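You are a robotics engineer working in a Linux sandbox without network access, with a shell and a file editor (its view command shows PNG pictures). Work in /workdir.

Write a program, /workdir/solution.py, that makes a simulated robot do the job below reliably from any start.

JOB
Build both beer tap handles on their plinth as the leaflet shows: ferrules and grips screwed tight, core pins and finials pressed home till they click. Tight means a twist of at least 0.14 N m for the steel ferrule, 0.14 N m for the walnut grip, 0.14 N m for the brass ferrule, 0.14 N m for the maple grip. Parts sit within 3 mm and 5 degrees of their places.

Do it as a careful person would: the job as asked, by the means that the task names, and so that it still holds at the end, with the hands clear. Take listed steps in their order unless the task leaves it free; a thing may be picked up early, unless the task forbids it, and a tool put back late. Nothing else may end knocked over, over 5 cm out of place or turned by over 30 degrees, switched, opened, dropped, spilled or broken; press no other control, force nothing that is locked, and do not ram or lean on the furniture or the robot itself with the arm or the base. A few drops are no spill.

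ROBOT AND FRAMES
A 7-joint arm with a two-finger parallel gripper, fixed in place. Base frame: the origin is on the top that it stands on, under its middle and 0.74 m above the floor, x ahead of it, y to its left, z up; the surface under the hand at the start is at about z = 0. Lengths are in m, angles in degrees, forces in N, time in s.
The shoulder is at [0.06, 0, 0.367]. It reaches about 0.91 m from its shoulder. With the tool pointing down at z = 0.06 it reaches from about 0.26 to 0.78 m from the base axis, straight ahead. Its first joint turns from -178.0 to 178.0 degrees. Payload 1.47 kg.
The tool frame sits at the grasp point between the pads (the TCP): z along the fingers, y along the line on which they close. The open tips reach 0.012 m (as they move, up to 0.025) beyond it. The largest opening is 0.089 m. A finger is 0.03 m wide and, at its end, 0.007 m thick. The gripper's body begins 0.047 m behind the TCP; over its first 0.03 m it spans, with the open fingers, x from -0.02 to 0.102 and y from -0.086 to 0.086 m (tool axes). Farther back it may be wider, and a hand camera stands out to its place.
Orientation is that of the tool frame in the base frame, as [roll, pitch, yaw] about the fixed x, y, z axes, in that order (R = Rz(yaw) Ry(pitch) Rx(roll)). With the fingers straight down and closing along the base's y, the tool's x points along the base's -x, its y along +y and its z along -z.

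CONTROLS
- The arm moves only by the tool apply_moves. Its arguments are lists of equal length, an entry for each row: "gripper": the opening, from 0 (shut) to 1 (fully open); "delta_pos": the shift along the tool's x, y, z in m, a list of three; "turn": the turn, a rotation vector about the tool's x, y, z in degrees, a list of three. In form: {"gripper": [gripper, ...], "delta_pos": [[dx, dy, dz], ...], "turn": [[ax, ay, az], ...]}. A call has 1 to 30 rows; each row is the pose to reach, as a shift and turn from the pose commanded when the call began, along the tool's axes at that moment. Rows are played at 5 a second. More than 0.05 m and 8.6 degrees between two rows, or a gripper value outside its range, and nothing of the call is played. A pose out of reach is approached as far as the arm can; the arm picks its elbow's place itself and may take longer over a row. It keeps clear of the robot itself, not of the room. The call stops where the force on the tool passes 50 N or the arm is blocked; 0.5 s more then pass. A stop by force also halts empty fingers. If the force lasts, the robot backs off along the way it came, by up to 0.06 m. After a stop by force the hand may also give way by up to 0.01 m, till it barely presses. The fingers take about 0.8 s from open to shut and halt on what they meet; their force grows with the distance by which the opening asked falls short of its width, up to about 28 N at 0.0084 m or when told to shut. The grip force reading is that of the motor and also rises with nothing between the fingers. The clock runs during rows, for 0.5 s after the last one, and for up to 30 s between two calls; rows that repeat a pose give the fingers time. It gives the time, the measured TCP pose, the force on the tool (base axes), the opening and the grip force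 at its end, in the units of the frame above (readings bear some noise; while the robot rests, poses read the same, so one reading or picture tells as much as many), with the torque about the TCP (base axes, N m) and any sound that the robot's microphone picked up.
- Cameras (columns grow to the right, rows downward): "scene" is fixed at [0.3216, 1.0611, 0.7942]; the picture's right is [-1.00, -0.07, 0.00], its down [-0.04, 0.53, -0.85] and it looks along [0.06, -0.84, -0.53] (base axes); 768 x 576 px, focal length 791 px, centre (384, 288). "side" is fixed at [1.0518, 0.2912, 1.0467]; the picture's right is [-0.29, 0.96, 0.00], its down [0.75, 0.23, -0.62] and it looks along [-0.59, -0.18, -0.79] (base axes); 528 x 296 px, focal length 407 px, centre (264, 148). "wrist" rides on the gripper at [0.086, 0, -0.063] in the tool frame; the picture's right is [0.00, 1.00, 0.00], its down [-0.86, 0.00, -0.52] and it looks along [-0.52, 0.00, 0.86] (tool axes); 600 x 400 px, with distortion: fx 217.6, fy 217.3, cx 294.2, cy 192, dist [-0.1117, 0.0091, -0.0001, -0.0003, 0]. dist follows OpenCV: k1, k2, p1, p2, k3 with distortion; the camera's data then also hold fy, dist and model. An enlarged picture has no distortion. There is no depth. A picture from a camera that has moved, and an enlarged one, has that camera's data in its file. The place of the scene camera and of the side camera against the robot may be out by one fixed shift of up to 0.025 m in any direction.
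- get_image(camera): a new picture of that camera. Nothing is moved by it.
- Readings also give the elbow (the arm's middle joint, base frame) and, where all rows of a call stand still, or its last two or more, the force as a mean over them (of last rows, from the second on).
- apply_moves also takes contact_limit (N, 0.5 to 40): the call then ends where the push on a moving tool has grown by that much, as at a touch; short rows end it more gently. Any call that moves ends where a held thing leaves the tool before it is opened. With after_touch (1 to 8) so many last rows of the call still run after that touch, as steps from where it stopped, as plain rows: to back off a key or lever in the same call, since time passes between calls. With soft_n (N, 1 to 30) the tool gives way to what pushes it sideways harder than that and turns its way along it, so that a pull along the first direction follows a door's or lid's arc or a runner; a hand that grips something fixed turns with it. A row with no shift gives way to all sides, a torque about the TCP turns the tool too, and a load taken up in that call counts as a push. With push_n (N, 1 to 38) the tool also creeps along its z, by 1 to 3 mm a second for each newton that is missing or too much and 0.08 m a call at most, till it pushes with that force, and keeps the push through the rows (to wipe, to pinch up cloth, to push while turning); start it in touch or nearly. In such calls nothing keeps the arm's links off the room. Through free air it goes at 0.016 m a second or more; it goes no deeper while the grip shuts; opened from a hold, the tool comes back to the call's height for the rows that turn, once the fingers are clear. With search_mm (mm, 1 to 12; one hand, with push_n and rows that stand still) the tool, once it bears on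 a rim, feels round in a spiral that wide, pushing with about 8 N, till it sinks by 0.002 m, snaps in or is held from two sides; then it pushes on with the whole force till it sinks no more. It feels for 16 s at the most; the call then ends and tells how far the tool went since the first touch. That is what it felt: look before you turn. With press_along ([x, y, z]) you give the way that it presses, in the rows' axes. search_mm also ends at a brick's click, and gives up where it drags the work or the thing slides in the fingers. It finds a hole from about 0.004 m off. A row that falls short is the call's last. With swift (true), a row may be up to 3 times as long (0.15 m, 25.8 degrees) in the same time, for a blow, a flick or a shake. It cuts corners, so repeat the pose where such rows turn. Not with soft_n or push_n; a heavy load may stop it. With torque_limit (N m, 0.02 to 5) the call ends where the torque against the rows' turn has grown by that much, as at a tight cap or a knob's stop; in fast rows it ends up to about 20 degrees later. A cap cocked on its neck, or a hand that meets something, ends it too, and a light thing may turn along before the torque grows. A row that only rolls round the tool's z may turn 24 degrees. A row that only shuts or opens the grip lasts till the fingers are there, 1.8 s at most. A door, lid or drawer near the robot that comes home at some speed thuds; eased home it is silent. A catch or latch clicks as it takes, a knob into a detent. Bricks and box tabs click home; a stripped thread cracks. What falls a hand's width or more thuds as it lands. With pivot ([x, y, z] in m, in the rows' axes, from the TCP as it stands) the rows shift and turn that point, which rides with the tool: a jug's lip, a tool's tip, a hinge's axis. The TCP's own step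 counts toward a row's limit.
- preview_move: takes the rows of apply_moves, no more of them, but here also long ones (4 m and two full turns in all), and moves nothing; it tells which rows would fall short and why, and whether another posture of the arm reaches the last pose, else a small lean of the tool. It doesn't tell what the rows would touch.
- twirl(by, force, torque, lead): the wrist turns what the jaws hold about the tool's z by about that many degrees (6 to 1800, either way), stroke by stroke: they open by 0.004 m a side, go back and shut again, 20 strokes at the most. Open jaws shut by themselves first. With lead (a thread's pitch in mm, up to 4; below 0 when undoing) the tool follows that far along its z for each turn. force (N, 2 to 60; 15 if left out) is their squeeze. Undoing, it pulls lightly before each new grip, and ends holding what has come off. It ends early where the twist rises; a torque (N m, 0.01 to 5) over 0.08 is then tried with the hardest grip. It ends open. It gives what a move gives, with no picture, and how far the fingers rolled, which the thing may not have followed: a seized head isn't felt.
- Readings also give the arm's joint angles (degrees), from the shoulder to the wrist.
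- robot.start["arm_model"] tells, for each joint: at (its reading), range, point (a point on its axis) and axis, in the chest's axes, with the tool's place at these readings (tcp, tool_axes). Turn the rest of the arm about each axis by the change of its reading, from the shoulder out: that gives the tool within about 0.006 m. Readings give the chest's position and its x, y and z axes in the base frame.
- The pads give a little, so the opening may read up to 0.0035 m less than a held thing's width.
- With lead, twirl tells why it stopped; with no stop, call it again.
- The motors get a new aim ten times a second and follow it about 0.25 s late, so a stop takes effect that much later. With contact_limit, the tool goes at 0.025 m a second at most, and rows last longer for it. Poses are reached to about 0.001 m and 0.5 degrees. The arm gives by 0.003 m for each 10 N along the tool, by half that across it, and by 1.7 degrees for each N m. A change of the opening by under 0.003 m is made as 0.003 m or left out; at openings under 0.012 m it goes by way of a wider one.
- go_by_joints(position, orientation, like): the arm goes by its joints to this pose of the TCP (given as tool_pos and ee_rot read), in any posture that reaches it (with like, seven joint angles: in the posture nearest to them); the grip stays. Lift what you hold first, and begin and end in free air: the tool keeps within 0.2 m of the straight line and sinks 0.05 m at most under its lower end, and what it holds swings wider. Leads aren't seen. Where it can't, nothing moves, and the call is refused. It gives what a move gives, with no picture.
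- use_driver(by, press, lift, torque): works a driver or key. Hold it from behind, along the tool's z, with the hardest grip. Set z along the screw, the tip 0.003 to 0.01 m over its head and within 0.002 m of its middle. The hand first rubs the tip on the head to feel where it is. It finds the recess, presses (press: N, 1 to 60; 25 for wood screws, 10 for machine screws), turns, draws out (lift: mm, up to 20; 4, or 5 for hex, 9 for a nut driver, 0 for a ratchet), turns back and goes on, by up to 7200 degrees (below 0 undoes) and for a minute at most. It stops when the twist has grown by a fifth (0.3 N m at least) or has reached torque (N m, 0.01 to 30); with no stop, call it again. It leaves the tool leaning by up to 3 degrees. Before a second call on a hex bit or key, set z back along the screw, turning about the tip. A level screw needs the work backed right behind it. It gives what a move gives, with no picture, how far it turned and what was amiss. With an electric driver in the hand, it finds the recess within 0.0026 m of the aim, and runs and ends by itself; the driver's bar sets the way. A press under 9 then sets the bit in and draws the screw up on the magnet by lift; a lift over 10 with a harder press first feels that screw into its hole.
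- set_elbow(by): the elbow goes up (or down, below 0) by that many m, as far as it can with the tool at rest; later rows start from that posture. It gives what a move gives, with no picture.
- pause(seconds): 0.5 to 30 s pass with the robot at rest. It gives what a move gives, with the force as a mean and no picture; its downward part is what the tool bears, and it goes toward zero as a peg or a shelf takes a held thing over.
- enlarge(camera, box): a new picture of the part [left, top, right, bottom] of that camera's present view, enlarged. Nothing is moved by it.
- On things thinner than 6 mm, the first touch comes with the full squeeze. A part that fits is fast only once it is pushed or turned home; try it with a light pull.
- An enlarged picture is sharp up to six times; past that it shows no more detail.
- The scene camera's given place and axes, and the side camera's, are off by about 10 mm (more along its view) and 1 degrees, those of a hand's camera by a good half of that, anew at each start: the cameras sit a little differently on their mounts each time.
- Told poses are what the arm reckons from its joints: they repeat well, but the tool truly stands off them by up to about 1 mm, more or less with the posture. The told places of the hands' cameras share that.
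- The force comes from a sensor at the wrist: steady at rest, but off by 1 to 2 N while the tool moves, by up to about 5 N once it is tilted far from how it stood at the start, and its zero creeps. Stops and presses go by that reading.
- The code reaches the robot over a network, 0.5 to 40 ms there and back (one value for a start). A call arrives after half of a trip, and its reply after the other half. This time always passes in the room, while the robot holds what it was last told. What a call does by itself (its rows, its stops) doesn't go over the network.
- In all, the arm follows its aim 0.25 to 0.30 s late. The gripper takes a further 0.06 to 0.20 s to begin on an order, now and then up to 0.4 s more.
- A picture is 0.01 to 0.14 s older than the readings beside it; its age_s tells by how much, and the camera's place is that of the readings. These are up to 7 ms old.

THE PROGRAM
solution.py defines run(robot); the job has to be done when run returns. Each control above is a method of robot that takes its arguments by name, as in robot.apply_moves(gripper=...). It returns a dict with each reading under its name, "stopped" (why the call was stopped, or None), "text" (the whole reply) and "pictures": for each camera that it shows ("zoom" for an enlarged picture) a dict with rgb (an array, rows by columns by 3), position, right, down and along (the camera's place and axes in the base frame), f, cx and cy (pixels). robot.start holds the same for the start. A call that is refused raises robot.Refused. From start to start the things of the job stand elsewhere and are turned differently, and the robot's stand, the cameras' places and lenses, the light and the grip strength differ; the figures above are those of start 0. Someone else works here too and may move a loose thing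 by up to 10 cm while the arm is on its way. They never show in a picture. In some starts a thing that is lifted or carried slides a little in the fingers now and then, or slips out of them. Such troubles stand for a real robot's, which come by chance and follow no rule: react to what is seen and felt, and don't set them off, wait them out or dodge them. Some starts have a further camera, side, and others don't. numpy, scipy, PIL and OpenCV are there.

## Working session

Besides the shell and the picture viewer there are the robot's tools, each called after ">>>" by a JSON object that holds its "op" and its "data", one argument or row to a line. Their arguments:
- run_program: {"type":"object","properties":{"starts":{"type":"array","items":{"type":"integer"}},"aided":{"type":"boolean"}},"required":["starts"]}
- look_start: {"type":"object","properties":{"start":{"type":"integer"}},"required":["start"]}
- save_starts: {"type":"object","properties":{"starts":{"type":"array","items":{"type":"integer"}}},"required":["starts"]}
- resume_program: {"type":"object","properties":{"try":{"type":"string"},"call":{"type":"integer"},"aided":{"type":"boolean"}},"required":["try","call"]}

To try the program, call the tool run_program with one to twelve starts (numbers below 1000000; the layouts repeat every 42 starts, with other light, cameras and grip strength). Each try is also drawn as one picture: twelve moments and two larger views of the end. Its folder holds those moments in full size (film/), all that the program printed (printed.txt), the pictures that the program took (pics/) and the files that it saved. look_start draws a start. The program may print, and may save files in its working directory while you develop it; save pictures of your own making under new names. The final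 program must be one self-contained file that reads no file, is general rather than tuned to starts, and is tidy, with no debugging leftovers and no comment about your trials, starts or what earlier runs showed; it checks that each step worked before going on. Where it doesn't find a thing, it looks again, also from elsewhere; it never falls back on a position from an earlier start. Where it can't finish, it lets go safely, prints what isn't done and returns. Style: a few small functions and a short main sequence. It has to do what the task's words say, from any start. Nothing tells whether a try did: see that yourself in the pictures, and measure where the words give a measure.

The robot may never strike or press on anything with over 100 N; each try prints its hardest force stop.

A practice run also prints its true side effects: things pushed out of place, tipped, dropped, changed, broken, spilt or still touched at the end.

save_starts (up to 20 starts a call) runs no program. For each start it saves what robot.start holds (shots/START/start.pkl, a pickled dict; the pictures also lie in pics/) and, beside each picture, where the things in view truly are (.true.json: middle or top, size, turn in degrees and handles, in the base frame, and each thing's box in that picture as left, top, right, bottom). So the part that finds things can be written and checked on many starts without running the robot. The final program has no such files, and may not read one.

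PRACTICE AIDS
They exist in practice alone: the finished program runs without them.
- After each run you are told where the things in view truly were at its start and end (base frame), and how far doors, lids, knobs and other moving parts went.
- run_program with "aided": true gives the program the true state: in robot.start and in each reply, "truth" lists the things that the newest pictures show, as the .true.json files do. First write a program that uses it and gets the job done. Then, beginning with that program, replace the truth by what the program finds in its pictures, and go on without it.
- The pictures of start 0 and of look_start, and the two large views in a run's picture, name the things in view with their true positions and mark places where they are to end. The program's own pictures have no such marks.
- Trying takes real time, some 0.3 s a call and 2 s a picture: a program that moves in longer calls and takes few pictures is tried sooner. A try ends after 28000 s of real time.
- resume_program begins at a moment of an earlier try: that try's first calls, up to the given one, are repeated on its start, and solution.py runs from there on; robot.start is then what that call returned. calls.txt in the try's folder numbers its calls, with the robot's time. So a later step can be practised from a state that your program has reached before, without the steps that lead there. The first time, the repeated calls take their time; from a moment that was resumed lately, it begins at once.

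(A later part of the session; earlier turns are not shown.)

```bash
cd /workdir && cat src/k_grasp.py src/l_build.py
```

```text
# ---------------------------------------------------------------- taking a part and setting it down

SPARE, HOVER, LIFT = 0.016, 0.045, 0.03
Hold = collections.namedtuple("Hold", "held opening width fits")


def pitch_of(held):
    """The tilt of the hand at which the held thing is upright."""
    return np.degrees(np.arctan2(held.axis[0], -held.axis[2]))


def setting_down(held, width):
    """Cost, tilt of the hand and height of the TCP with which to let go of a part: upright if possible, else lying."""
    shape, tilts = held.shape, np.arange(-25, 66, 2.5)
    rotations, boxes = down(0, tilts), hand_boxes(width + SPARE, width)
    leans = angle(rotations @ held.axis, Z)
    leans = np.minimum(leans, 180 - leans) if shape.two_faced else leans
    touching = shape.rest(rotations @ held.rotation) - rotations[:, 2] @ held.place
    lowest = 0.002 - np.min(rotations[:, 2] @ box_corners(boxes).T - np.repeat(boxes[:, 6], 8), axis=1)
    toppled = 4 + abs(leans - (100 if shape is BALL else 90)) / 15
    costs = np.where(leans < shape.lean, (leans / (shape.lean + 1)) ** 2, toppled) + (tilts / 100) ** 2
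    costs += np.maximum(lowest - touching, 0) / 0.003
    best = costs.argmin()
    return costs[best], tilts[best], max(touching[best], lowest[best])


@functools.cache
def holds(name, upright):
    """For each attitude of the part in the hand, the ways to hold it so, with their costs."""
    shape, found = PARTS[name].shape, []
    attitudes = [(down(0, pitch).T, pitch) for pitch in np.arange(-180, 180, 7.5)] + [(turn(X, 90), None)]
    for attitude, pitch in attitudes:
        width, waist = (shape.length, 0) if pitch is None else (2 * shape.radius, shape.waist)
        fits = pitch is not None and (-15 <= pitch <= 90 if shape is PIN else upright and -15 <= pitch <= 30)
        ways = []
        for aside, deep in grid(span(0.008, 0.004), [0.013, 0.009, 0.006, 0.003]):
            place = np.array([aside, 0, tip_reach(width) - deep]) - waist * attitude[:, 2]
            held = Thing(name, shape, place, attitude, np.eye(6)[[1, 3, 5]])
            cost = (abs(pitch) / 30 if fits else 1 + setting_down(held, width)[0]) + 50 * abs(aside) + 0.003 / deep
            if width + SPARE < OPEN and held.at(shape.point)[:, 2].min() > -0.033 and (fits or shape is not PIN):
                ways += [(cost + 30 * (SPARE - spare), Hold(held, width + spare, width, fits)) for spare in (SPARE, 0.008)]
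        found.append((attitude, ways))
    return found


def awkwardness(place, rotation):
    lean, roll = lean_and_roll(place, rotation)
    return (norm(lean) / 90) ** 2 + 0.7 * (roll / 180) ** 2 + 3 * rotation[2, 1] ** 2


def grasp_frames(thing):
    """Frames of the part to plan in: with either end up if both are alike, and as if upright if it only leans."""
    tilt = angle(thing.axis, Z)
    frame = turn(Z, heading(thing.axis)) @ turn(Y, tilt)
    for frame in [frame, frame @ turn(X, 180)][:1 + thing.shape.two_faced]:
        tilt = angle(frame[:, 2], Z)
        yield frame, tilt < 8, 0
        if 8 <= tilt < 35:
            yield np.eye(3), False, 2


def grasps(job, thing):
    """Routes to grip the part and lift it, the best first."""
    room, routes = job.room(thing.name), []
    for (frame, upright, doubt), spin in itertools.product(grasp_frames(thing), turn(Z, np.arange(0, 360, 12))):
        for attitude, ways in holds(thing.name, upright):
            rotation = frame @ spin @ attitude.T
            if rotation[2, 2] < -0.42 and rotation[2, 0] > -0.6 and abs(rotation[2, 1]) < 0.65:
                extra, path = doubt + awkwardness(thing.place, rotation), (-HOVER * rotation[:, 2], 0, LIFT * Z)
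                for cost, hold in ways:
                    place = thing.place - rotation @ hold.held.place
                    routes.append(Route(cost + extra, [(place + shift, rotation) for shift in path], hold))
    return by_cost(routes, lambda route: crowding(room, route.poses, hand_boxes(*route.choice[1:3]), 0.007))


def still_there(job, thing):
    """Whether a picture from where the hand is shows the part as it was measured."""
    seen = Thing(thing.name, thing.shape, thing.place, thing.rotation, STANDING[:2])
    fit([seen], [job.arm.picture(thing.place, 0.02 + thing.shape.length / 2)], [3, 3, 2, 2, 1.5, 1.5, 1])
    return seen.score > 0.25 and norm(seen.place - thing.place) < 0.003


def close_on(job, pose, hold):
    """Feel down to the pose, shut the fingers and check that they have the part."""
    arm, start = job.arm, job.arm.pose
    arm.grip(hold.opening)
    arm.move(*pose, step=0.003, contact_limit=4)
    if norm(arm.place - pose[0]) < 0.004:
        arm.grip(0)
    if arm.opening > 0 or not -0.005 < arm.width - hold.width < 0.003:
        arm.grip(hold.opening)
        arm.move(*start, step=0.02)
        raise Trouble("the fingers did not get it")
    job.held = copy.copy(hold.held)
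    job.held.place = job.held.place + (pose[0] - arm.place) @ arm.rotation * [1, 0, 1]


def take(job, name):
    """Pick the part up; returns whether it is held so that it can be fitted."""
    arm, doubted = job.arm, []
    while len(doubted) < 3:
        thing = find(job, name)
        arm.opening = 2 * thing.shape.radius + SPARE
        _, (hover, grasp, lifted), hold = enter(job, grasps(job, thing))
        job.left_at[name] = job.things.pop(name).place
        if still_there(job, thing) or any(norm(thing.place - place) < 0.003 for place in doubted):
            close_on(job, grasp, hold)
            arm.follow(line(arm.pose, lifted, 0.01) + line(lifted, (hover[0] + LIFT * Z, hover[1]), 0.025))
            return hold.fits
        doubted.append(thing.place)
    raise Trouble("it is not where it was seen")


def let_go(job):
    """Open the fingers and lift them clear."""
    arm = job.arm
    if job.held is not None:
        job.left_at[job.held.name] = np.minimum(arm.place + arm.rotation @ job.held.place, [9, 9, 0.025])
    job.held = None
    arm.grip(min(arm.width + SPARE, OPEN))
    arm.move(arm.place + 0.06 * Z, step=0.02)


def free_spots(job, room):
    """Places on the bare bench, in easy reach, with room for the hand all round."""
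    spots = job.things["plinth"].at(grid(span(0.45, 0.03), np.arange(-0.33, 0.22, 0.03), [0]))
    radii = norm((spots - SHOULDER)[:, :2], axis=1)
    clear = cKDTree(room.points[:, :2]).query(spots[:, :2])[0]
    return spots[(radii > 0.3) & (radii < 0.62) & (clear > 0.055)]


def set_down(job):
    """Put the held part on a free spot, upright if the grip allows."""
    arm, room, held, routes = job.arm, job.room(), job.held, []
    _, tilt, height = setting_down(held, arm.width)
    boxes = hand_boxes(arm.width + SPARE, arm.width)
    for spot, roll in itertools.product(free_spots(job, room), span(120, 30)):
        rotation = down(polar(spot)[0] + roll, tilt)
        place = spot - rotation @ held.place * [1, 1, 0] + height * Z
        cost = 2 * norm(spot - arm.place) + 3 * abs(polar(spot)[1] - 0.47) + (roll / 120) ** 2
        cost -= (rotation @ held.axis) @ level(polar(spot)[0])
        routes.append(Route(cost, [(place + 0.02 * Z, rotation), (place, rotation)]))
    route = enter(job, by_cost(routes, lambda route: crowding(room, route.poses, boxes, 0.02)))
    arm.move(route.poses[1][0] - MM * Z, step=0.002, contact_limit=3)
    let_go(job)


# ---------------------------------------------------------------- fitting a part to its handle

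TWIST = 0.22


def on_axis(job, part, foot):
    """Where the part's middle is when its foot is at this height on the handle."""
    return job.studs[part.handle] + (foot + part.shape.length / 2) * Z


def below(job, part):
    return [PARTS[name] for name in job.mounted if PARTS[name].handle == part.handle]


def handle_top(job, part):
    return max([STUD_TOP] + [other.home + other.shape.length for other in below(job, part)])


def holding_at(job, part, held, foot, yaw):
    """The tool pose that has the held part upright on the handle's axis, its foot at this height."""
    rotation = down(yaw, pitch_of(held))
    return on_axis(job, part, foot) - rotation @ held.place, rotation


def held_foot(job):
    return (job.arm.place + job.arm.rotation @ job.held.place)[2] - job.held.shape.length / 2


def enter_handle(job, part, held, feet):
    """Go to the first of these heights over the handle, turned so that there is room at all of them; returns the yaw."""
    room = job.room(part.name, "plinth", *(other.name for other in below(job, part)))
    boxes, bearing = hand_boxes(2 * part.shape.radius + SPARE, 2 * part.shape.radius), polar(job.studs[part.handle])[0]
    routes = [Route((roll / 150) ** 2, [holding_at(job, part, held, foot, bearing + roll) for foot in feet], bearing + roll)
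              for roll in span(165, 15)]
    return enter(job, by_cost(routes, lambda route: crowding(room, route.poses, boxes, 0.02))).choice


def look_in_hand(job):
    """Measure how the part sits between the fingers, since it may have slid."""
    arm, held = job.arm, job.held
    if arm.width < 2 * held.shape.radius - 0.005:
        raise Trouble("it slipped out")
    view = arm.picture(arm.place + arm.rotation @ held.place, 0.025 + held.shape.length / 2)


def seat(job, part):
    """Thread the held part onto the stud or pin, or into the bore, and lower it as far as it slides."""
    arm, top = job.arm, handle_top(job, part)
    rests = part.home + part.travel
    lowest = max(rests, top - 0.042 - job.held.place[2] - part.shape.length / 2)
    yaw = enter_handle(job, part, job.held, [top + 0.015, lowest])
    look_in_hand(job)
    arm.move(*holding_at(job, part, job.held, top + 0.005, yaw))
    arm.move(*holding_at(job, part, job.held, top - 0.007, yaw), step=0.0015, contact_limit=3)
    if held_foot(job) > top - 0.004:
        arm.follow([arm.pose] * 2, push_n=4, search_mm=5, press_along=(-Z @ arm.rotation).tolist())
    if held_foot(job) > top - 0.004:
        raise Trouble("it does not go on")
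    job.things[part.name] = Thing(part.name, part.shape, on_axis(job, part, rests), np.eye(3))
    arm.move(*holding_at(job, part, job.held, held_foot(job), yaw))
    arm.move(*holding_at(job, part, job.held, lowest, yaw), step=0.002 if lowest > top - 0.02 else 0.004, contact_limit=4)


def regrip(job, part, foot):
    """Grip the part that is on the handle, with the fingers round the handle's axis."""
    shape = part.shape
    width, deep = 2 * shape.radius, min(0.013, shape.waist + shape.length / 2 - 0.004)
    held = Thing(part.name, shape, (tip_reach(width) - deep + shape.waist) * Z, down(0).T)
    job.arm.opening = width + SPARE
    yaw = enter_handle(job, part, held, [max(foot + HOVER, handle_top(job, part) + 0.01), foot])
    close_on(job, holding_at(job, part, held, foot, yaw), Hold(held, width + SPARE, width, True))


def screw(job, part):
    """Turn the gripped part till the twist is well over what counts as tight."""
    arm = job.arm
    job.held = None
    for _ in range(4):
        stopped = arm.call("twirl", by=1800, force=15, torque=TWIST, lead=1.5)["stopped"]
        arm.opening = arm.width
        if stopped:
            break
    if "twist" not in str(stopped):
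        raise Trouble("it does not come tight")


def press(job, part):
    """Push the gripped part down in small steps, each put back on the handle's axis, till it clicks; then ease off."""
    arm, push = job.arm, 0
    yaw, idle = heading(arm.rotation[:, 1]) + 90, arm.state["force"][2]

    def step(rise):
        return arm.move(*holding_at(job, part, job.held, held_foot(job) + rise, yaw))["force"][2] - idle

    for _ in range(20):
        if not arm.clicks and push < 34 and held_foot(job) > part.home - 0.006:
            push = step(-1.2 * MM)
    for _ in range(8):
        if push > 1.5:
            push = step(min(0.3 * push, 2) * MM)
    step(0)
    if not arm.clicks:
        raise Trouble("it did not click")


def seen_on_handle(job, part):
    """The part as pictures show it on the handle, or None."""
    home, shape = on_axis(job, part, part.home), part.shape
    views = look(job, home, 0.03 + shape.length / 2, 3, home[2] + 0.25, 35)
    rises = np.arange(-0.002, handle_top(job, part) - part.home + 0.003, 0.0015)
    places = home - shape.length / 2 * Z + grid(span(0.0045, 0.0015), span(0.0045, 0.0015), rises)
    thing = measured(part.name, views, best_poses(shape, views, [np.eye(3)], places, MM)[0][1], np.eye(3), STANDING)
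    thing.merit = merit(job, thing, views)
    return thing if thing.merit > 0.2 else None


def fetch(job, part):
    """End with the part in the hand, its foot pointing away from it; a lying part is stood up first."""
    for _ in range(6):
        if take(job, part.name):
            return
        set_down(job)
    raise Trouble("it does not stand up")


def fasten(job, part):
    if part.fixing == "screw":
        screw(job, part)
    elif part.fixing == "press":
        press(job, part)
    job.fastened.add(part.name)


def free_hand(job, part):
    """After trouble: set down a part that is still carried, and let go of one that is on the handle."""
    if job.held is not None and job.arm.width > 2 * part.shape.radius - 0.005 and part.name not in job.things:
        with contextlib.suppress(Trouble):
            return set_down(job)
    let_go(job)


def put_on(job, part):
    """Bring the part from the bench onto its handle; it ends gripped so that it can be fastened."""
    job.fastened.discard(part.name)
    fetch(job, part)
    job.arm.clicks = 0
    seat(job, part)
    if part.fixing == "screw":
        let_go(job)
        regrip(job, part, part.home + part.travel)


def mount(job, part):
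    """Put the part on its handle, and go on till pictures show it in its place."""
    seen = None
    for _ in range(6):
        try:
            if seen:
                regrip(job, part, seen.place[2] - part.shape.length / 2)
            else:
                put_on(job, part)
            fasten(job, part)
            let_go(job)
        except Trouble as trouble:
            print(f"{part.name}: {trouble}; trying again")
            free_hand(job, part)
        seen = seen_on_handle(job, part)
        job.things.pop(part.name, None)
        if seen:
            job.things[part.name] = seen
            if part.name in job.fastened and norm(seen.place - on_axis(job, part, part.home)) < 0.0025:
                return job.mounted.append(part.name)
    raise Trouble(f"the {part.name} could not be fitted")


def run(robot):
    job = Job(robot)
    try:
        overview, views = find_plinth(job)
        find_fixtures(job, overview + views)
        calibrate(job, views)
        tell_studs(job, views)
        take_stock(job, 1, 20)
        for part in PARTS.values():
            mount(job, part)
        print("Both tap handles are built.")
    except (Trouble, robot.Refused) as trouble:
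        print(f"Stopped: {trouble}. Not done:", ", ".join(name for name in PARTS if name not in job.mounted))
    job.arm.move(*raised(job.arm.pose, 0.35))
```

```bash
cd /workdir && cat dev/trace.py dev/lib.py dev/kin.py dev/ed.py dev/mk.sh; ls runs | tail -20; ls dev
```

```text
# ---- dev only: log calls and pictures
import pickle, time, os, sys, traceback
_LOG=open('log.txt','w'); _EV=open('events.txt','w'); _TRUTH={}; _N=[0]; _T0=time.process_time(); _JOB=[None]; _CLK=[0]
_TN={'steel pin':'steel core pin','brass pin':'brass core pin','barrel':'wooden barrel','hop cone':'wooden hop cone'}
np.set_printoptions(precision=4,suppress=True,linewidth=200)
def say(*a): print(*a,file=_LOG,flush=True)
def ev(*a): say('##',*a); print(_N[0],*a,file=_EV,flush=True)
def _stack():
    f,o=sys._getframe(2),[]
    while f:
        if f.f_code.co_name in _NAMES: o.append(f.f_code.co_name)
        f=f.f_back
    return o
_NAMES={'find_plinth','calibrate','survey_views','inspect','still_there','look_in_hand','seen_on_handle','close_on','take','set_down','seat','screw','press','let_go','regrip','unwind','look','aim','final_check','nudge','tighten','centre'}
class Spy:
    def __init__(s,r): s.r=r; s.start=r.start; s.Refused=r.Refused; s.note(r.start); s.last=r.start
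    def note(s,r):
        for t in r.get('truth') or []: _TRUTH[t['name']]=t
    def __getattr__(s,c):
        def f(**k):
            _N[0]+=1; st=_stack(); tag='/'.join(x for x in st[::-1] if x!='look' or c!='enlarge')
            try: r=getattr(s.r,c)(**k)
            except s.Refused as e: ev(tag,c,'REFUSED',str(e)[:150]); raise
            s.note(r)
            extra=[l for l in r['text'].split('\n') if l.split(':')[0] not in("joints allow a turn about the tool's z of",'stops so far','mean force','clock','tool_pos','ee_rot','force','ft_torque','grip_width','grasp_force','joint angles','elbow','chest position','chest axes') and not l.startswith('truth')]
            extra=' ; '.join(extra).replace('the force on the tool changed by as much as was asked','contact').split('; the commanded')[0][:300]
            if c=='enlarge':
                j=_JOB[0]; pic=r['pictures']['zoom']
                rec=dict(tag=tag,n=_N[0],pic=dict(pic,rgb=cv2.imencode('.png',pic['rgb'])[1]),state={a:b for a,b in s.last.items() if a in('tool_pos','ee_rot','grip_width')},truth=r.get('truth'),mount=j.arm.mount.copy(),things={n:(t.place,t.rotation) for n,t in j.things.items()},held=j.held and (j.held.name,j.held.place,j.held.rotation),mounted=list(j.mounted),grey=j.grey,studs=j.studs)
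                with open('pics.pkl','ab') as fh: pickle.dump(rec,fh)
                say(_N[0],'enlarge',tag)
            elif c=='preview_move':
                if r.get('would fall short'): say(_N[0],tag,'PREVIEW',r['would fall short'][:200])
            else:
                s.last=r; _CLK[0]=r['clock']
                say(_N[0],tag,c.replace('apply_moves','mv%d'%len(k.get('gripper',[]))),{a:b for a,b in k.items() if a not in('gripper','delta_pos','turn','press_along','position','like','orientation')} or '','t',r['clock'],r['tool_pos'],r['ee_rot'],'F',r['force'],'Tz',r['ft_torque'][2],'q',np.round(r['joint angles']).astype(int).tolist(),'w',r['grip_width'],'|',extra)
                if 'passed its limit' in extra or 'blocked' in extra or 'thud' in extra or 'crack' in extra or 'left' in extra or 'search_mm' in k or c=='go_by_joints' or ('short' in extra and 'look' not in st): ev('  !',tag,c,'search' if 'search_mm' in k else '',extra[:170])
            return r
        return f
def _err(t):
    u=_TRUTH.get(_TN.get(t.name,t.name))
    return f"{t.name} at {np.round(t.place*1000,1)} tilt {angle(t.axis,Z):.0f} sc {t.score:.2f} m {getattr(t,'merit',0):.2f}"+(f" err {np.round((t.place-u['centre'])*1000,1)} tt {u['tilt']}" if u else '')
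def _wrap(name,show):
    g=globals()
    if name not in g: return
    f=g[name]
    def w(*a,**k):
        try: r=f(*a,**k)
        except Trouble as e: ev('TROUBLE in',name,e); raise
        s=show(r,*a,**k)
        if s: ev(s)
        return r
    g[name]=w
def _route(r,job,*a):
    if isinstance(r.choice,Hold):
        h=r.choice; p,R=r.poses[1]
        return f'grasp {h.held.name} cost {r.cost:.1f} fits {int(h.fits)} pitch {pitch_of(h.held):.0f} w {h.width*1000:.0f}+{(h.opening-h.width)*1000:.0f} tilt {np.degrees(np.arcsin(R[2,0])):.0f} side {np.degrees(np.arcsin(R[2,1])):.0f} roll {lean_and_roll(p,R)[1]:.0f} in hand {np.round(h.held.place*1000)}'
_wrap('inspect',lambda r,job,n,spot:f'inspect {n}: '+_err(r))
_wrap('enter',_route)
_wrap('still_there',lambda r,job,t:None if r else 'NOT still there '+t.name)
_wrap('close_on',lambda r,job,p,h:None)
_wrap('take_stock',lambda r,job,*a:f'stock taken t={_CLK[0]} missing {[n for n in PARTS if n not in job.things]}')
_wrap('tell_studs',lambda r,job,v:f'studs {job.studs} mount {job.arm.mount}')
_wrap('set_down',lambda r,job:f'set down {job.left_at and list(job.left_at.values())[-1]} tool {job.arm.state["ee_rot"]}')
_wrap('seat',lambda r,job,p:f'seated {p.name} foot {held_foot(job)*1000:.1f}')
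_wrap('look_in_hand',lambda r,job,*a:r and f'in hand {r}')
_wrap('screw',lambda r,job,p:f'screwed z {job.arm.place[2]*1000:.1f}')
_wrap('press',lambda r,job,p:f'pressed foot {held_foot(job)*1000:.1f}')
_wrap('seen_on_handle',lambda r,job,p:'NOT seen on handle' if r is None else f'on handle off {np.round((r.place-on_axis(job,p,p.home))*1000,1)} '+_err(r))
_wrap('mount',lambda r,job,p:f'DONE {p.name} t={_CLK[0]}')
_Job=Job
def Job(robot): _JOB[0]=_Job(robot); return _JOB[0]
_run=run
def run(robot):
    try: _run(Spy(robot))
    except Exception: ev('CRASH',traceback.format_exc()); print('CRASH')
    import resource; ev('END mem',resource.getrusage(0).ru_maxrss//1000,'cpu',round(time.process_time()-_T0),'t',_CLK[0])
import sys,glob,os; sys.path[:0]=['/workdir','/workdir/dev']
exec(compile(''.join(open(f).read() for f in sorted(glob.glob('/workdir/src/[a-z]_*.py'))),'/workdir/v/all.py','exec'))
open('/workdir/v/all.py','w').write(''.join(open(f).read() for f in sorted(glob.glob('/workdir/src/[a-z]_*.py'))))
from data import load,pics
from mont import mont
import pickle,time
np.set_printoptions(precision=4,suppress=True,linewidth=200)
def mkviews(L,mount,tags):
    V=[]
    for l in L:
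        if l['tag'] in tags and 'dist' not in l['pic']:
            v=View(l['pic'],mount); v.rgb=l['pic']['rgb']; v.l=l; V.append(v)
    return V
def draw(v,things,slip=np.zeros(2),s=2,crop=None,txt=''):
    im=cv2.resize(v.rgb[...,::-1],None,fx=s,fy=s,interpolation=cv2.INTER_CUBIC)
    for t in things:
        p,n,sil=v.outline(t.shape,t.rotation,t.place)
        for (x,y),q in zip((v.project(p)+slip*v.f+.5)*s-.5,sil):
            if abs(x)<1e4 and abs(y)<1e4: cv2.circle(im,(int(x*8),int(y*8)),8 if s>1.2 else 4,(0,255,0) if q else (255,0,255),-1,cv2.LINE_AA,3)
    if crop:
        c=(v.project(things[0].place)+.5)*s; h=crop/v.pixel_size(things[0].place)*s
        im=cv2.warpAffine(im,np.array([[200/h,0,200-c[0]*200/h],[0,200/h,200-c[1]*200/h]]),(400,400))
    cv2.putText(im,txt,(4,16),0,.55,(0,255,255),1,cv2.LINE_AA)
    return im
RUNS=['013_start5','015_start15','015_start27']+[f'016_start{i}' for i in (0,1,6,7,13,21,28,29)]
def state(run): return pickle.load(open(f'/workdir/runs/{run}/state.pkl','rb'))
SH={'steel ferrule':FERRULE,'brass ferrule':FERRULE,'walnut grip':GRIP,'maple grip':GRIP,'steel core pin':PIN,'brass core pin':PIN,'red collar':WIDE_COLLAR,'black collar':WIDE_COLLAR,'white collar':SLIM_COLLAR,'blue collar':SLIM_COLLAR,'wooden barrel':BARREL,'wooden hop cone':HOP_CONE,'steel finial':BALL,'brass finial':ACORN}

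TN={'steel pin':'steel core pin','brass pin':'brass core pin','barrel':'wooden barrel','hop cone':'wooden hop cone'}
tn=lambda n:TN.get(n,n)
class FakeJob(Job):
    def __init__(s,things):
        s.held=None; s.grey=np.zeros(3); s.built=[]
        sh={'stand':STAND,'plinth':PLINTH,'steel rack':RACK,'brass rack':RACK,'leaflet':LEAFLET,'leaflet foot':LEAFLET_FOOT}
        s.things={n:Thing(n,sh[n] if n in sh else PARTS[n].shape,*v) for n,v in things.items()}
import pickle,re,numpy as np
from scipy.spatial.transform import Rotation as Ro
from numpy.linalg import norm
M=pickle.load(open('/workdir/shots/0/start.pkl','rb'))['arm_model']; CH=np.array([0,0,.367])
def fk(q):
    R,t=np.eye(3),np.zeros(3); P=[]; A=[]
    for a,p,ax,v in zip(M['at'],M['point'],M['axis'],q):
        p=np.array(p); ax=np.array(ax)/norm(ax); P.append(R@p+t+CH); A.append(R@ax)
        r=Ro.from_rotvec(np.radians(v-a)*ax).as_matrix(); t=t+R@(p-r@p); R=R@r
    return np.array(P),np.array(A),R@M['tcp']+t+CH,R@np.array(M['tool_axes']).T
def swivel(q):
    P,A,_,_=fk(q); S,E,W=P[1],P[3],P[5]; u=(W-S)/norm(W-S); e=E-S-u*((E-S)@u); up=np.array([0,0,1.])-u*u[2]
    return np.degrees(np.arctan2(np.cross(up,e)@u,up@e)),E,W
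def calls(run):
    for l in open(f'/workdir/runs/{run}/log.txt'):
        m=re.match(r'(\d+) (\S*) (\S+) .*t ([\d.]+) (\[.*?\]) (\[.*?\]) F (\[.*?\]).* q (\[.*?\])',l)
        if m: yield int(m[1]),m[2],m[3],float(m[4]),*[np.array(eval(m[i])) for i in(5,6,7,8)]
if __name__=='__main__':
    import sys
    for run in sys.argv[1:]:
        C=list(calls(run)); s=np.array([swivel(c[-1])[0] for c in C]); print(run,np.percentile(abs(s),[50,75,90,97,100]).round())
        for c,a,b in zip(C[1:],s,s[1:]):
            if abs(b)>55 and abs(b-a)>8: print(c[0],c[1],c[2],c[4],c[5],c[-1],round(a),'->',round(b),swivel(c[-1])[1].round(2))
def sub(f,a,b):
    f='/workdir/src/'+f+'.py'; s=open(f).read(); assert s.count(a)==1,(f,a,s.count(a)); open(f,'w').write(s.replace(a,b))
def fn(f,name,new):
    "replace a top-level function"
    import re
    f='/workdir/src/'+f+'.py'; s=open(f).read()
    m=re.search(r'^(@[^\n]*\n)?def '+name+r'\(.*?(?=\n\n\n\S|\n\Z)',s,re.S|re.M); assert m,(f,name)
    open(f,'w').write(s[:m.start()]+new.strip('\n')+s[m.end():] if new.strip() else s[:m.start()]+s[m.end()+3:])
cd /workdir; cat src/[a-z]_*.py dev/trace.py > solution.py; python3 -c "import ast;ast.parse(open('solution.py').read())" && wc -l solution.py
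014_start0
014_start12
014_start15
014_start23
014_start27
014_start28
014_start6
014_start7
015_start15
015_start27
016_start0
016_start1
016_start13
016_start21
016_start28
016_start29
016_start6
016_start7
017_start0
017_start9
ba.py
base.py
data.py
dims.py
ed.py
f1.py
f2.py
f3.py
f4.py
f5.py
g1.py
g10.py
g11.py
g12.py
g13.py
g14.py
g15.py
g2.py
g3.py
g4.py
g5.py
g6.py
g7.py
g8.py
g9.py
h1.py
h2.py
h3.py
h4.py
kin.py
lib.py
mk.sh
mounts.pkl
over.py
p1.py
p2.py
p3.py
p4.py
show.sh
trace.py
truth.py
w.py
x.py
x1.py
x2.py
```

```bash
cd /workdir && python3 dev/kin.py 017_start9 | head -60; cat runs/017_start9/events.txt | cut -c1-220 | head -90
```

```text
017_start9 [ 55.  85.  93. 106. 144.]
77 survey_views/look mv12 [0.2987 0.1257 0.3952] [-179.8    4.4   27.8] [-68 -83  43 132  45 120 -62] -45 -> -100 [-0.01  0.28  0.44]
80 survey_views/look mv10 [0.157  0.2346 0.3938] [179.8   5.   67.5] [ -62 -107   27  128   47  148  -94] -100 -> -143 [-0.06  0.27  0.33]
83 inspect/look mv15 [0.4071 0.0766 0.2911] [-179.8  -19.9   12.3] [-72 -97  58 153  82  99 -56] -143 -> -101 [0.01 0.29 0.36]
86 inspect/look mv11 [ 0.6517 -0.0088  0.3256] [179.8   4.8  -0.9] [-137  -73   78   72   74  110  -34] -101 -> -89 [0.3  0.15 0.46]
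95 inspect/look mv11 [ 0.1506 -0.307   0.3104] [-179.9   -4.1  -73.4] [-151  -72   56  145   55   91  -49] -91 -> -75 [0.32 0.09 0.49]
101 inspect/look mv15 [ 0.5054 -0.0255  0.2859] [-179.8  -26.9   -3.2] [-92 -84  69 144  92  82 -54] -75 -> -88 [0.12 0.29 0.42]
110 inspect/look mv12 [ 0.3142 -0.0193  0.3233] [-179.8    3.9   -4.4] [-82 -78  50 146  46 103 -53] -92 -> -82 [0.06 0.28 0.46]
113 inspect/look mv12 [ 0.2266 -0.2676  0.3237] [179.7   3.9 -58.2] [-132  -58   56  139   42   88  -40] -82 -> -61 [0.25 0.14 0.55]
119 inspect/look mv11 [0.3967 0.0088 0.3008] [179.7 -11.1   1.3] [-75 -77  57 149  64  87 -50] -64 -> -79 [0.03 0.28 0.46]
122 inspect/look mv12 [0.3486 0.2798 0.3168] [-179.9   -0.4   44.2] [-61 -87  60 125  70 112 -55] -79 -> -100 [-0.04  0.28  0.41]
146 inspect/look mv13 [0.2836 0.1197 0.3232] [179.9   4.8  28.4] [-62 -92  49 144  51 116 -63] -42 -> -102 [-0.04  0.28  0.39]
149 inspect/look mv8 [0.2301 0.2299 0.3247] [-180.     5.2   53.5] [ -60 -110   42  136   61  138  -76] -102 -> -130 [-0.05  0.27  0.3 ]
155 inspect/look mv14 [ 0.2854 -0.1221  0.3202] [-180.     1.5  -28.6] [-109  -85   49  148   50  107  -56] -123 -> -91 [0.19 0.26 0.43]
158 inspect/look mv11 [ 0.1833 -0.335   0.3195] [-179.9    1.8  -69.6] [-156  -65   62  133   52   93  -46] -91 -> -71 [0.31 0.06 0.51]
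164 inspect/look mv16 [0.4915 0.0389 0.282 ] [179.9 -30.2   5.4] [-79 -87  69 149  95  81 -56] -74 -> -90 [0.05 0.3  0.4 ]
176 inspect/look mv12 [ 0.3598 -0.2318  0.313 ] [-179.9   -2.6  -37.6] [-125  -65   64  133   56   88  -46] -86 -> -71 [0.25 0.18 0.51]
188 inspect/look mv11 [ 0.3579 -0.0233  0.3072] [-179.9   -7.6   -4.5] [-84 -85  52 150  60  98 -54] -73 -> -89 [0.07 0.29 0.42]
194 inspect/look mv12 [0.2221 0.1946 0.3234] [179.9   4.1  50.3] [ -60 -111   41  141   56  138  -78] -85 -> -130 [-0.05  0.27  0.3 ]
197 inspect/look mv10 [0.4162 0.1841 0.3247] [-179.8    5.2   27.4] [-84 -90  58 118  69 121 -56] -130 -> -106 [0.07 0.3  0.39]
203 inspect/look mv12 [ 0.2536 -0.1633  0.3251] [-180.     4.8  -40.1] [-122  -83   50  145   48  108  -56] -106 -> -90 [0.25 0.22 0.44]
212 inspect/look mv12 [0.2059 0.2062 0.3244] [-180.     5.2   54.8] [ -60 -114   39  140   56  141  -82] -99 -> -134 [-0.05  0.26  0.29]
215 inspect/look mv18 [ 0.2116 -0.203   0.3246] [179.9   4.9 -53.3] [-129  -76   50  146   44  102  -51] -134 -> -80 [0.27 0.19 0.47]
221 inspect/look mv9 [ 0.0488 -0.2549  0.3225] [180.    3.  -92.4] [-156  -66   46  149   39   91  -42] -81 -> -64 [0.31 0.07 0.52]
239 inspect/look mv12 [ 0.3076 -0.0567  0.3227] [179.7   3.9 -12.5] [-94 -84  50 146  48 108 -57] -68 -> -90 [0.12 0.28 0.43]
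242 inspect/look mv9 [ 0.3552 -0.2192  0.3244] [-179.7    5.1  -36.3] [-130  -68   64  127   53   99  -48] -90 -> -77 [0.27 0.17 0.5 ]
245 inspect/look mv12 [ 0.4323 -0.0214  0.2929] [179.8 -18.1  -3.5] [-86 -86  61 149  78  91 -54] -77 -> -90 [0.09 0.29 0.41]
263 inspect/look mv16 [0.3113 0.034  0.325 ] [179.6   4.3   7.2] [-68 -76  49 146  44 102 -50] -39 -> -80 [-0.01  0.27  0.47]
269 inspect/look mv9 [ 0.3816 -0.1104  0.3249] [180.    5.  -19.1] [-100  -58   61  133   44   90  -42] -55 -> -63 [0.15 0.22 0.54]
272 inspect/look mv7 [ 0.311  -0.0442  0.3247] [-179.7    4.8   -9.9] [-81 -70  48 146  41  97 -47] -63 -> -72 [0.06 0.27 0.5 ]
275 inspect/look mv12 [0.2681 0.231  0.3237] [179.8   4.9  47.8] [ -61 -104   48  133   63  131  -68] -72 -> -121 [-0.05  0.28  0.33]
278 inspect/look mv9 [0.3851 0.1032 0.325 ] [179.9   5.2  17.7] [-86 -92  55 129  62 120 -61] -121 -> -106 [0.08 0.3  0.39]
281 take mv10 [0.316  0.1355 0.0737] [-180.    14.7    8.9] [-64 -97  96 145  90 104 -39] -106 -> -96 [-0.02  0.28  0.33]
285 take/close_on mv16 [0.3048 0.133  0.0306] [-179.9   15.     8.9] [-64 -90 105 146  94  93 -39] -96 -> -87 [-0.02  0.29  0.35]
353 set_down mv20 [ 0.184  -0.4464  0.1104] [162.2 -56.8 -23.6] [   2  -95 -121  136 -141   16   16] 18 -> 86 [-0.23 -0.05  0.31]
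354 set_down mv5 [ 0.194  -0.4666  0.1032] [177.8 -65.8 -41. ] [   2 -105 -123  129 -141   11   18] 86 -> 94 [-0.21 -0.05  0.26]
408 take/survey_views/look mv12 [ 0.0863 -0.2569  0.3889] [179.8   0.4 -84.2] [-21 -63 -38 140 -33  96  40] 27 -> 63 [-0.18  0.06  0.54]
414 take/survey_views/look mv9 [ 0.1231 -0.2454  0.3948] [179.8   5.2 -75.2] [-14 -58 -38 137 -29  98  37] 40 -> 58 [-0.17  0.02  0.56]
497 seen_on_handle/look mv10 [ 0.2078 -0.2051  0.2377] [-179.8    4.9  -53.9] [  8 -63 -59 158 -48  80  42] 50 -> 60 [-0.18 -0.08  0.52]
521 take/inspect/look mv12 [0.3915 0.0995 0.2934] [180.  -18.2  17.1] [ 82 -68 -56 155 -64  70  47] 55 -> 66 [ 0.07 -0.26  0.5 ]
535 set_down mv19 [0.4148 0.2698 0.0786] [-179.9  -60.4   68.2] [ 112  -97 -127  133 -148   11   28] 56 -> 85 [ 0.21 -0.25  0.3 ]
547 take/inspect/look mv11 [0.3925 0.1036 0.2914] [-179.7  -18.2   17.5] [ 82 -67 -57 155 -64  69  47] 54 -> 65 [ 0.07 -0.26  0.51]
581 seen_on_handle/look mv12 [ 0.2759 -0.1365  0.2708] [179.8   2.8 -32.5] [ 25 -61 -50 156 -41  80  39] 32 -> 56 [-0.14 -0.14  0.54]
645 seen_on_handle/look mv14 [0.3022 0.0777 0.2735] [179.8   5.   17.9] [  94   56 -111  138 -132  -80  117] -48 -> -59 [0.09 0.24 0.55]
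710 take/survey_views/look mv12 [0.3    0.1252 0.395 ] [180.    4.7  27.6] [-67 -82  44 131  45 119 -61] -45 -> -99 [-0.02  0.28  0.45]
713 take/survey_views/look mv10 [0.1572 0.2345 0.395 ] [-179.8    4.6   67.5] [ -62 -107   27  128   47  149  -94] -99 -> -143 [-0.06  0.27  0.33]
716 take/inspect/look mv14 [0.4073 0.0761 0.2927] [179.7 -20.1  12.6] [-72 -98  58 153  82 100 -56] -143 -> -102 [0.01 0.29 0.35]
719 take/inspect/look mv11 [ 0.6524 -0.0102  0.3241] [-179.9    5.1   -1.2] [-138  -74   77   72   75  111  -33] -102 -> -90 [0.3  0.15 0.46]
728 take/inspect/look mv11 [ 0.1253 -0.2524  0.3212] [-179.8    2.5  -75.6] [-150  -75   49  147   46   99  -50] -88 -> -78 [0.32 0.1  0.48]
734 take/inspect/look mv16 [ 0.5065 -0.0306  0.2839] [-180.   -26.3   -3.8] [-93 -85  69 143  92  83 -54] -73 -> -89 [0.12 0.29 0.41]
743 take/inspect/look mv14 [ 0.3709 -0.0929  0.2979] [-179.7  -13.3  -16.7] [-92 -82  55 152  66  90 -52] -93 -> -84 [0.11 0.28 0.44]
746 take/inspect/look mv12 [ 0.2439 -0.3204  0.3036] [179.7 -10.2 -60.1] [-138  -66   61  143   60   79  -47] -84 -> -69 [0.28 0.14 0.51]
767 take/survey_views/look mv15 [0.3563 0.0872 0.3743] [179.8  -9.4  16.5] [-67 -80  44 141  54 103 -54] -26 -> -89 [-0.02  0.27  0.46]
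782 take/survey_views/look mv9 [0.4628 0.0171 0.3491] [-179.9  -34.     2.3] [-76 -85  56 151  85  81 -54] -79 -> -88 [0.03 0.29 0.42]
785 take/survey_views/look mv9 [ 0.4625 -0.0012  0.3876] [-179.8    0.3   -0.2] [-99 -65  60 117  53 103 -46] -88 -> -78 [0.14 0.24 0.51]
803 take/survey_views/look mv9 [ 0.1233 -0.2459  0.3943] [179.9   5.  -75.3] [-141  -61   40  137   31  100  -40] -51 -> -63 [0.27 0.12 0.54]
806 take/survey_views/look mv11 [ 0.2938 -0.0969  0.3942] [179.9   4.8 -22.5] [-106  -75   42  135   39  112  -55] -63 -> -86 [0.17 0.25 0.48]
809 take/survey_views/look mv8 [ 0.233  -0.1859  0.3948] [-179.8    5.1  -46.9] [-123  -68   42  136   36  106  -48] -86 -> -75 [0.23 0.2  0.51]
812 take/survey_views/look mv7 [ 0.2778 -0.13    0.3947] [179.9   5.2 -31. ] [-112  -73   43  135   38  110  -52] -75 -> -83 [0.19 0.24 0.49]
815 take/survey_views/look mv12 [0.2993 0.1252 0.3938] [179.9   4.5  27.8] [-72 -87  42 131  47 124 -66] -83 -> -106 [0.   0.29 0.42]
5   ! find_plinth/unwind go_by_joints  
27 studs {'brass': array([ 0.3417, -0.0912,  0.    ]), 'steel': array([ 0.4153, -0.0177,  0.    ])} mount [-0.004   0.0044 -0.0004  0.0007 -0.0008  0.0019]
90 inspect steel pin: steel pin at [603.6  38.8  61.8] tilt 0 sc 0.53 m 0.18 err [-1.4 -0.2 -1.2] tt 0
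99 inspect steel pin: black collar at [ 300.3 -304.4   29.2] tilt 87 sc 0.32 m -0.50 err [ 25.3 -86.4  10.2] tt 4
108 inspect steel pin: steel pin at [640.5 113.7   6.3] tilt 92 sc 0.36 m 0.23 err [ 35.5  74.7 -56.7] tt 0
117 inspect steel pin: black collar at [ 307.9 -178.4   26.5] tilt 64 sc 0.26 m 0.18 err [32.9 39.6  7.5] tt 4
126 inspect steel pin: white collar at [427.2 157.1  24. ] tilt 69 sc 0.20 m -0.01 err [-95.8  21.1   4. ] tt 0
135 inspect steel pin: steel pin at [453.9  82.1  13.2] tilt 90 sc 0.37 m 0.35 err [-151.1   43.1  -49.8] tt 0
144 inspect steel pin: steel pin at [533.3 217.9  -0. ] tilt 90 sc 0.43 m 0.25 err [-71.7 178.9 -63. ] tt 0
153 inspect steel pin: steel pin at [155.2 193.5  -0.9] tilt 90 sc 0.22 m 0.19 err [-449.8  154.5  -63.9] tt 0
162 inspect brass pin: brass pin at [ 286.1 -289.    61.6] tilt 0 sc 0.50 m 0.45 err [-0.9  0.  -1.4] tt 0
171 inspect red collar: red collar at [620.8 190.1   5.1] tilt 0 sc 0.85 m 0.83 err [-1.2  0.1 -0.9] tt 0
180 inspect blue collar: blue collar at [ 453.2 -115.6    5.9] tilt 0 sc 0.83 m 0.82 err [-0.8  0.4 -0.1] tt 0
189 inspect hop cone: hop cone at [ 405.6 -198.8   21.1] tilt 0 sc 0.69 m 0.68 err [-1.4  0.2  0.1] tt 0
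198 inspect barrel: barrel at [366.  116.8  20.9] tilt 0 sc 0.79 m 0.79 err [-1.  -0.2 -0.1] tt 0
207 inspect walnut grip: walnut grip at [312.5   7.7  15.2] tilt 85 sc 0.81 m 0.79 err [-1.5  0.7 -0.8] tt 85
216 inspect brass finial: brass finial at [260.6  15.9  14.7] tilt 0 sc 0.81 m 0.80 err [-1.4 -0.1 -1.3] tt 0
225 inspect brass ferrule: brass ferrule at [  86.1 -260.8   12.2] tilt 90 sc 0.65 m 0.64 err [-0.9  0.2 -0.8] tt 90
234 inspect maple grip: maple grip at [ 212.2 -343.5   15.9] tilt 85 sc 0.79 m 0.77 err [-0.8 -0.5 -0.1] tt 85
243 inspect black collar: black collar at [ 273.8 -218.1   18.6] tilt 0 sc 0.82 m 0.79 err [-1.2 -0.1 -0.4] tt 4
252 inspect white collar: white collar at [521.  135.7  19.3] tilt 0 sc 0.78 m 0.76 err [-2.  -0.3 -0.7] tt 0
261 inspect steel finial: steel finial at [503.6 276.9  14.7] tilt 0 sc 0.69 m 0.67 err [-0.4  0.9 -0.3] tt 0
270 inspect steel ferrule: steel ferrule at [ 299.3 -144.5   21. ] tilt 61 sc 0.24 m 0.23 err [  -1.7 -276.5    8. ] tt 90
279 inspect steel ferrule: steel ferrule at [300.7 132.5  13.4] tilt 90 sc 0.53 m 0.53 err [-0.3  0.5  0.4] tt 90
279 stock taken t=433.9 missing []
282 grasp steel ferrule cost 2.7 fits 0 pitch 75 w 26+16 tilt -15 side 0 roll -20 in hand [ 0.  0. 18.]
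294 set down [0.358  0.3488 0.0202] tool [-179.9, -65.0, 79.7]
303 inspect steel ferrule: steel ferrule at [356.6 346.2  18.9] tilt 0 sc 0.63 m 0.56 err [-0.4  0.2 -0.1] tt 0
306 grasp steel ferrule cost 0.3 fits 1 pitch 0 w 26+16 tilt 0 side 0 roll -1 in hand [ 0.  0. 11.]
318   ! seat apply_moves search the tool went since the first touch: [0.0006, -0.0004, -0.0061] ; stopped in row 2: it sank and bears again, or is held from two sides
320 seated steel ferrule foot 29.5
329 screwed z 54.1
341 on handle off [ 0.3 -0.2  0.5] steel ferrule at [415.6 -17.8  42.9] tilt 0 sc 0.72 m 0.72 err [-0.4  0.2 -0.1] tt 0
341 DONE steel ferrule t=594.2
344 grasp brass ferrule cost 3.3 fits 0 pitch 75 w 26+16 tilt -15 side 0 roll 132 in hand [ 0.  0. 21.]
354   ! set_down apply_moves  the forearm leant on something, up to 44 N ; stopped in row 5: the arm was blocked (forearm on something outside)
354 TROUBLE in enter stopped on the way: stopped in row 5: the arm was blocked (forearm on something outside); the commanded pose is now the measured one
354 TROUBLE in set_down stopped on the way: stopped in row 5: the arm was blocked (forearm on something outside); the commanded pose is now the measured one
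356   ! set_down apply_moves  the forearm leant on something, up to 18 N ; stopped in row 6: the arm was blocked (forearm on something outside)
356 TROUBLE in enter stopped on the way: stopped in row 6: the arm was blocked (forearm on something outside); the commanded pose is now the measured one
356 TROUBLE in set_down stopped on the way: stopped in row 6: the arm was blocked (forearm on something outside); the commanded pose is now the measured one
367 NOT seen on handle
376 inspect brass ferrule: brass ferrule at [ 175.9 -446.2   25.8] tilt 0 sc 0.02 m -0.80 err [ 53.9 -50.2  12.8] tt 90
440 inspect brass ferrule: brass ferrule at [ 119.8 -395.7   12.5] tilt 90 sc 0.66 m 0.65 err [-2.2  0.3 -0.5] tt 90
440 stock taken t=711.8 missing []
443 grasp brass ferrule cost 2.8 fits 0 pitch 68 w 26+16 tilt -22 side 0 roll 39 in hand [ 4.  0. 20.]
455 set down [ 0.1444 -0.4584  0.0192] tool [-179.6, -54.8, -50.0]
464 inspect brass ferrule: brass ferrule at [ 139.9 -454.6   18.6] tilt 0 sc 0.68 m 0.66 err [-1.1  0.4 -0.4] tt 0
467 grasp brass ferrule cost 0.3 fits 1 pitch 0 w 26+16 tilt 0 side 0 roll 8 in hand [ 0.  0. 11.]
481 seated brass ferrule foot 29.4
490 screwed z 52.1
501 on handle off [ 0.3 -0.2  0.1] brass ferrule at [342.  -91.4  42.5] tilt 0 sc 0.75 m 0.72 err [-1.  -0.4 -0.5] tt 0
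501 DONE brass ferrule t=864.1
504 grasp walnut grip cost 6.0 fits 0 pitch 82 w 34+8 tilt -3 side 0 roll -82 in hand [-15.   0.  14.]
516 set down [0.4205 0.2851 0.0163] tool [-179.9, 7.2, 38.3]
525 inspect walnut grip: walnut grip at [421.2 283.6  15.4] tilt 85 sc 0.84 m 0.83 err [-0.8 -0.4 -0.6] tt 85
528 grasp walnut grip cost 1.9 fits 0 pitch 60 w 34+16 tilt -25 side 0 roll -1 in hand [-16.   0.  28.]
539 set down [0.4216 0.2847 0.025 ] tool [179.9, -59.8, 68.3]
548 inspect walnut grip: walnut grip at [420.6 284.7  31.8] tilt 0 sc 0.86 m 0.80 err [-0.4 -0.3  0.8] tt 0
551 grasp walnut grip cost 0.2 fits 1 pitch 0 w 34+16 tilt 0 side 0 roll -2 in hand [ 0.  0. 30.]
564 seated walnut grip foot 54.3
574 screwed z 109.7
585 on handle off [ 0.3 -0.1  0.8] walnut grip at [415.6 -17.8  79.8] tilt 0 sc 0.81 m 0.73 err [-0.4  0.2  0.8] tt 0
585 DONE walnut grip t=1093.7
589 grasp maple grip cost 3.4 fits 0 pitch 68 w 34+16 tilt -17 side -12 roll 16 in hand [-18.   0.  29.]
600 set down [ 0.2724 -0.4145  0.025 ] tool [179.8, -64.7, -32.7]
609 inspect maple grip: maple grip at [ 271.9 -413.9   31.8] tilt 0 sc 0.78 m 0.78 err [-1.1  0.1  0.8] tt 0
612 grasp maple grip cost 0.2 fits 1 pitch 0 w 34+16 tilt 0 side 0 roll 3 in hand [ 0.  0. 30.]
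625 seated maple grip foot 57.4
635 screwed z 110.7
646 on handle off [ 0.2 -0.2  0.7] maple grip at [341.9 -91.4  79.7] tilt 0 sc 0.78 m 0.76 err [-1.1 -0.4  0.7] tt 0
646 DONE maple grip t=1286.3
646 TROUBLE in enter no way to get the hand there
657 NOT seen on handle
666   ! take/survey_views/look/unwind go_by_joints  
723 inspect steel pin: steel pin at [603.7  38.9  61.7] tilt 0 sc 0.54 m 0.21 err [-1.3 -0.1 -1.3] tt 0
732 inspect steel pin: steel pin at [ 286.  -288.9   61.8] tilt 0 sc 0.48 m 0.00 err [-319.  -327.9   -1.2] tt 0
741 inspect steel pin: steel pin at [636.8 116.4  19. ] tilt 91 sc 0.34 m 0.21 err [ 31.8  77.4 -44. ] tt 0
750 inspect steel pin: steel pin at [ 421.2 -258.5   25.6] tilt 72 sc 0.51 m 0.42 err [-183.8 -297.5  -37.4] tt 0
750 stock taken t=1434.9 missing []
754 grasp steel pin cost 3.3 fits 1 pitch -15 w 10+8 tilt 57 side -0 roll 85 in hand [ 9.  0. 56.]
755 NOT still there steel pin
765 inspect steel pin: steel pin at [ 422.9 -261.7    9.7] tilt 85 sc 0.43 m 0.31 err [-182.1 -300.7  -53.3] tt 0
828 inspect steel pin: steel pin at [603.6  38.9  61.7] tilt 0 sc 0.54 m 0.23 err [-1.4 -0.1 -1.3] tt 0
837 inspect steel pin: steel pin at [ 286.1 -288.9   61.4] tilt 0 sc 0.49 m 0.00 err [-318.9 -327.9   -1.6] tt 0
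846 inspect steel pin: steel pin at [631.3 123.    6.6] tilt 88 sc 0.37 m 0.24 err [ 26.3  84.  -56.4] tt 0
855 inspect steel pin: steel pin at [ 302.9 -182.3   24.3] tilt 67 sc 0.25 m 0.15 err [-302.1 -221.3  -38.7] tt 0
864 inspect steel pin: steel pin at [ 177.4 -104.8   14.6] tilt 90 sc 0.44 m 0.24 err [-427.6 -143.8  -48.4] tt 0
873 inspect steel pin: steel pin at [ 417.  -264.6   20.3] tilt 72 sc 0.49 m 0.40 err [-188.  -303.6  -42.7] tt 0
882 inspect steel pin: steel pin at [554.7 198.8   8.1] tilt 90 sc 0.46 m 0.26 err [-50.3 159.8 -54.9] tt 0Traceback (most recent call last):
  File "/workdir/dev/kin.py", line 23, in <module>
    if abs(b)>55 and abs(b-a)>8: print(c[0],c[1],c[2],c[4],c[5],c[-1],round(a),'->',round(b),swivel(c[-1])[1].round(2))
                                 ~~~~~^^^^^^^^^^^^^^^^^^^^^^^^^^^^^^^^^^^^^^^^^^^^^^^^^^^^^^^^^^^^^^^^^^^^^^^^^^^^^^^^^
BrokenPipeError: [Errno 32] Broken pipe
```

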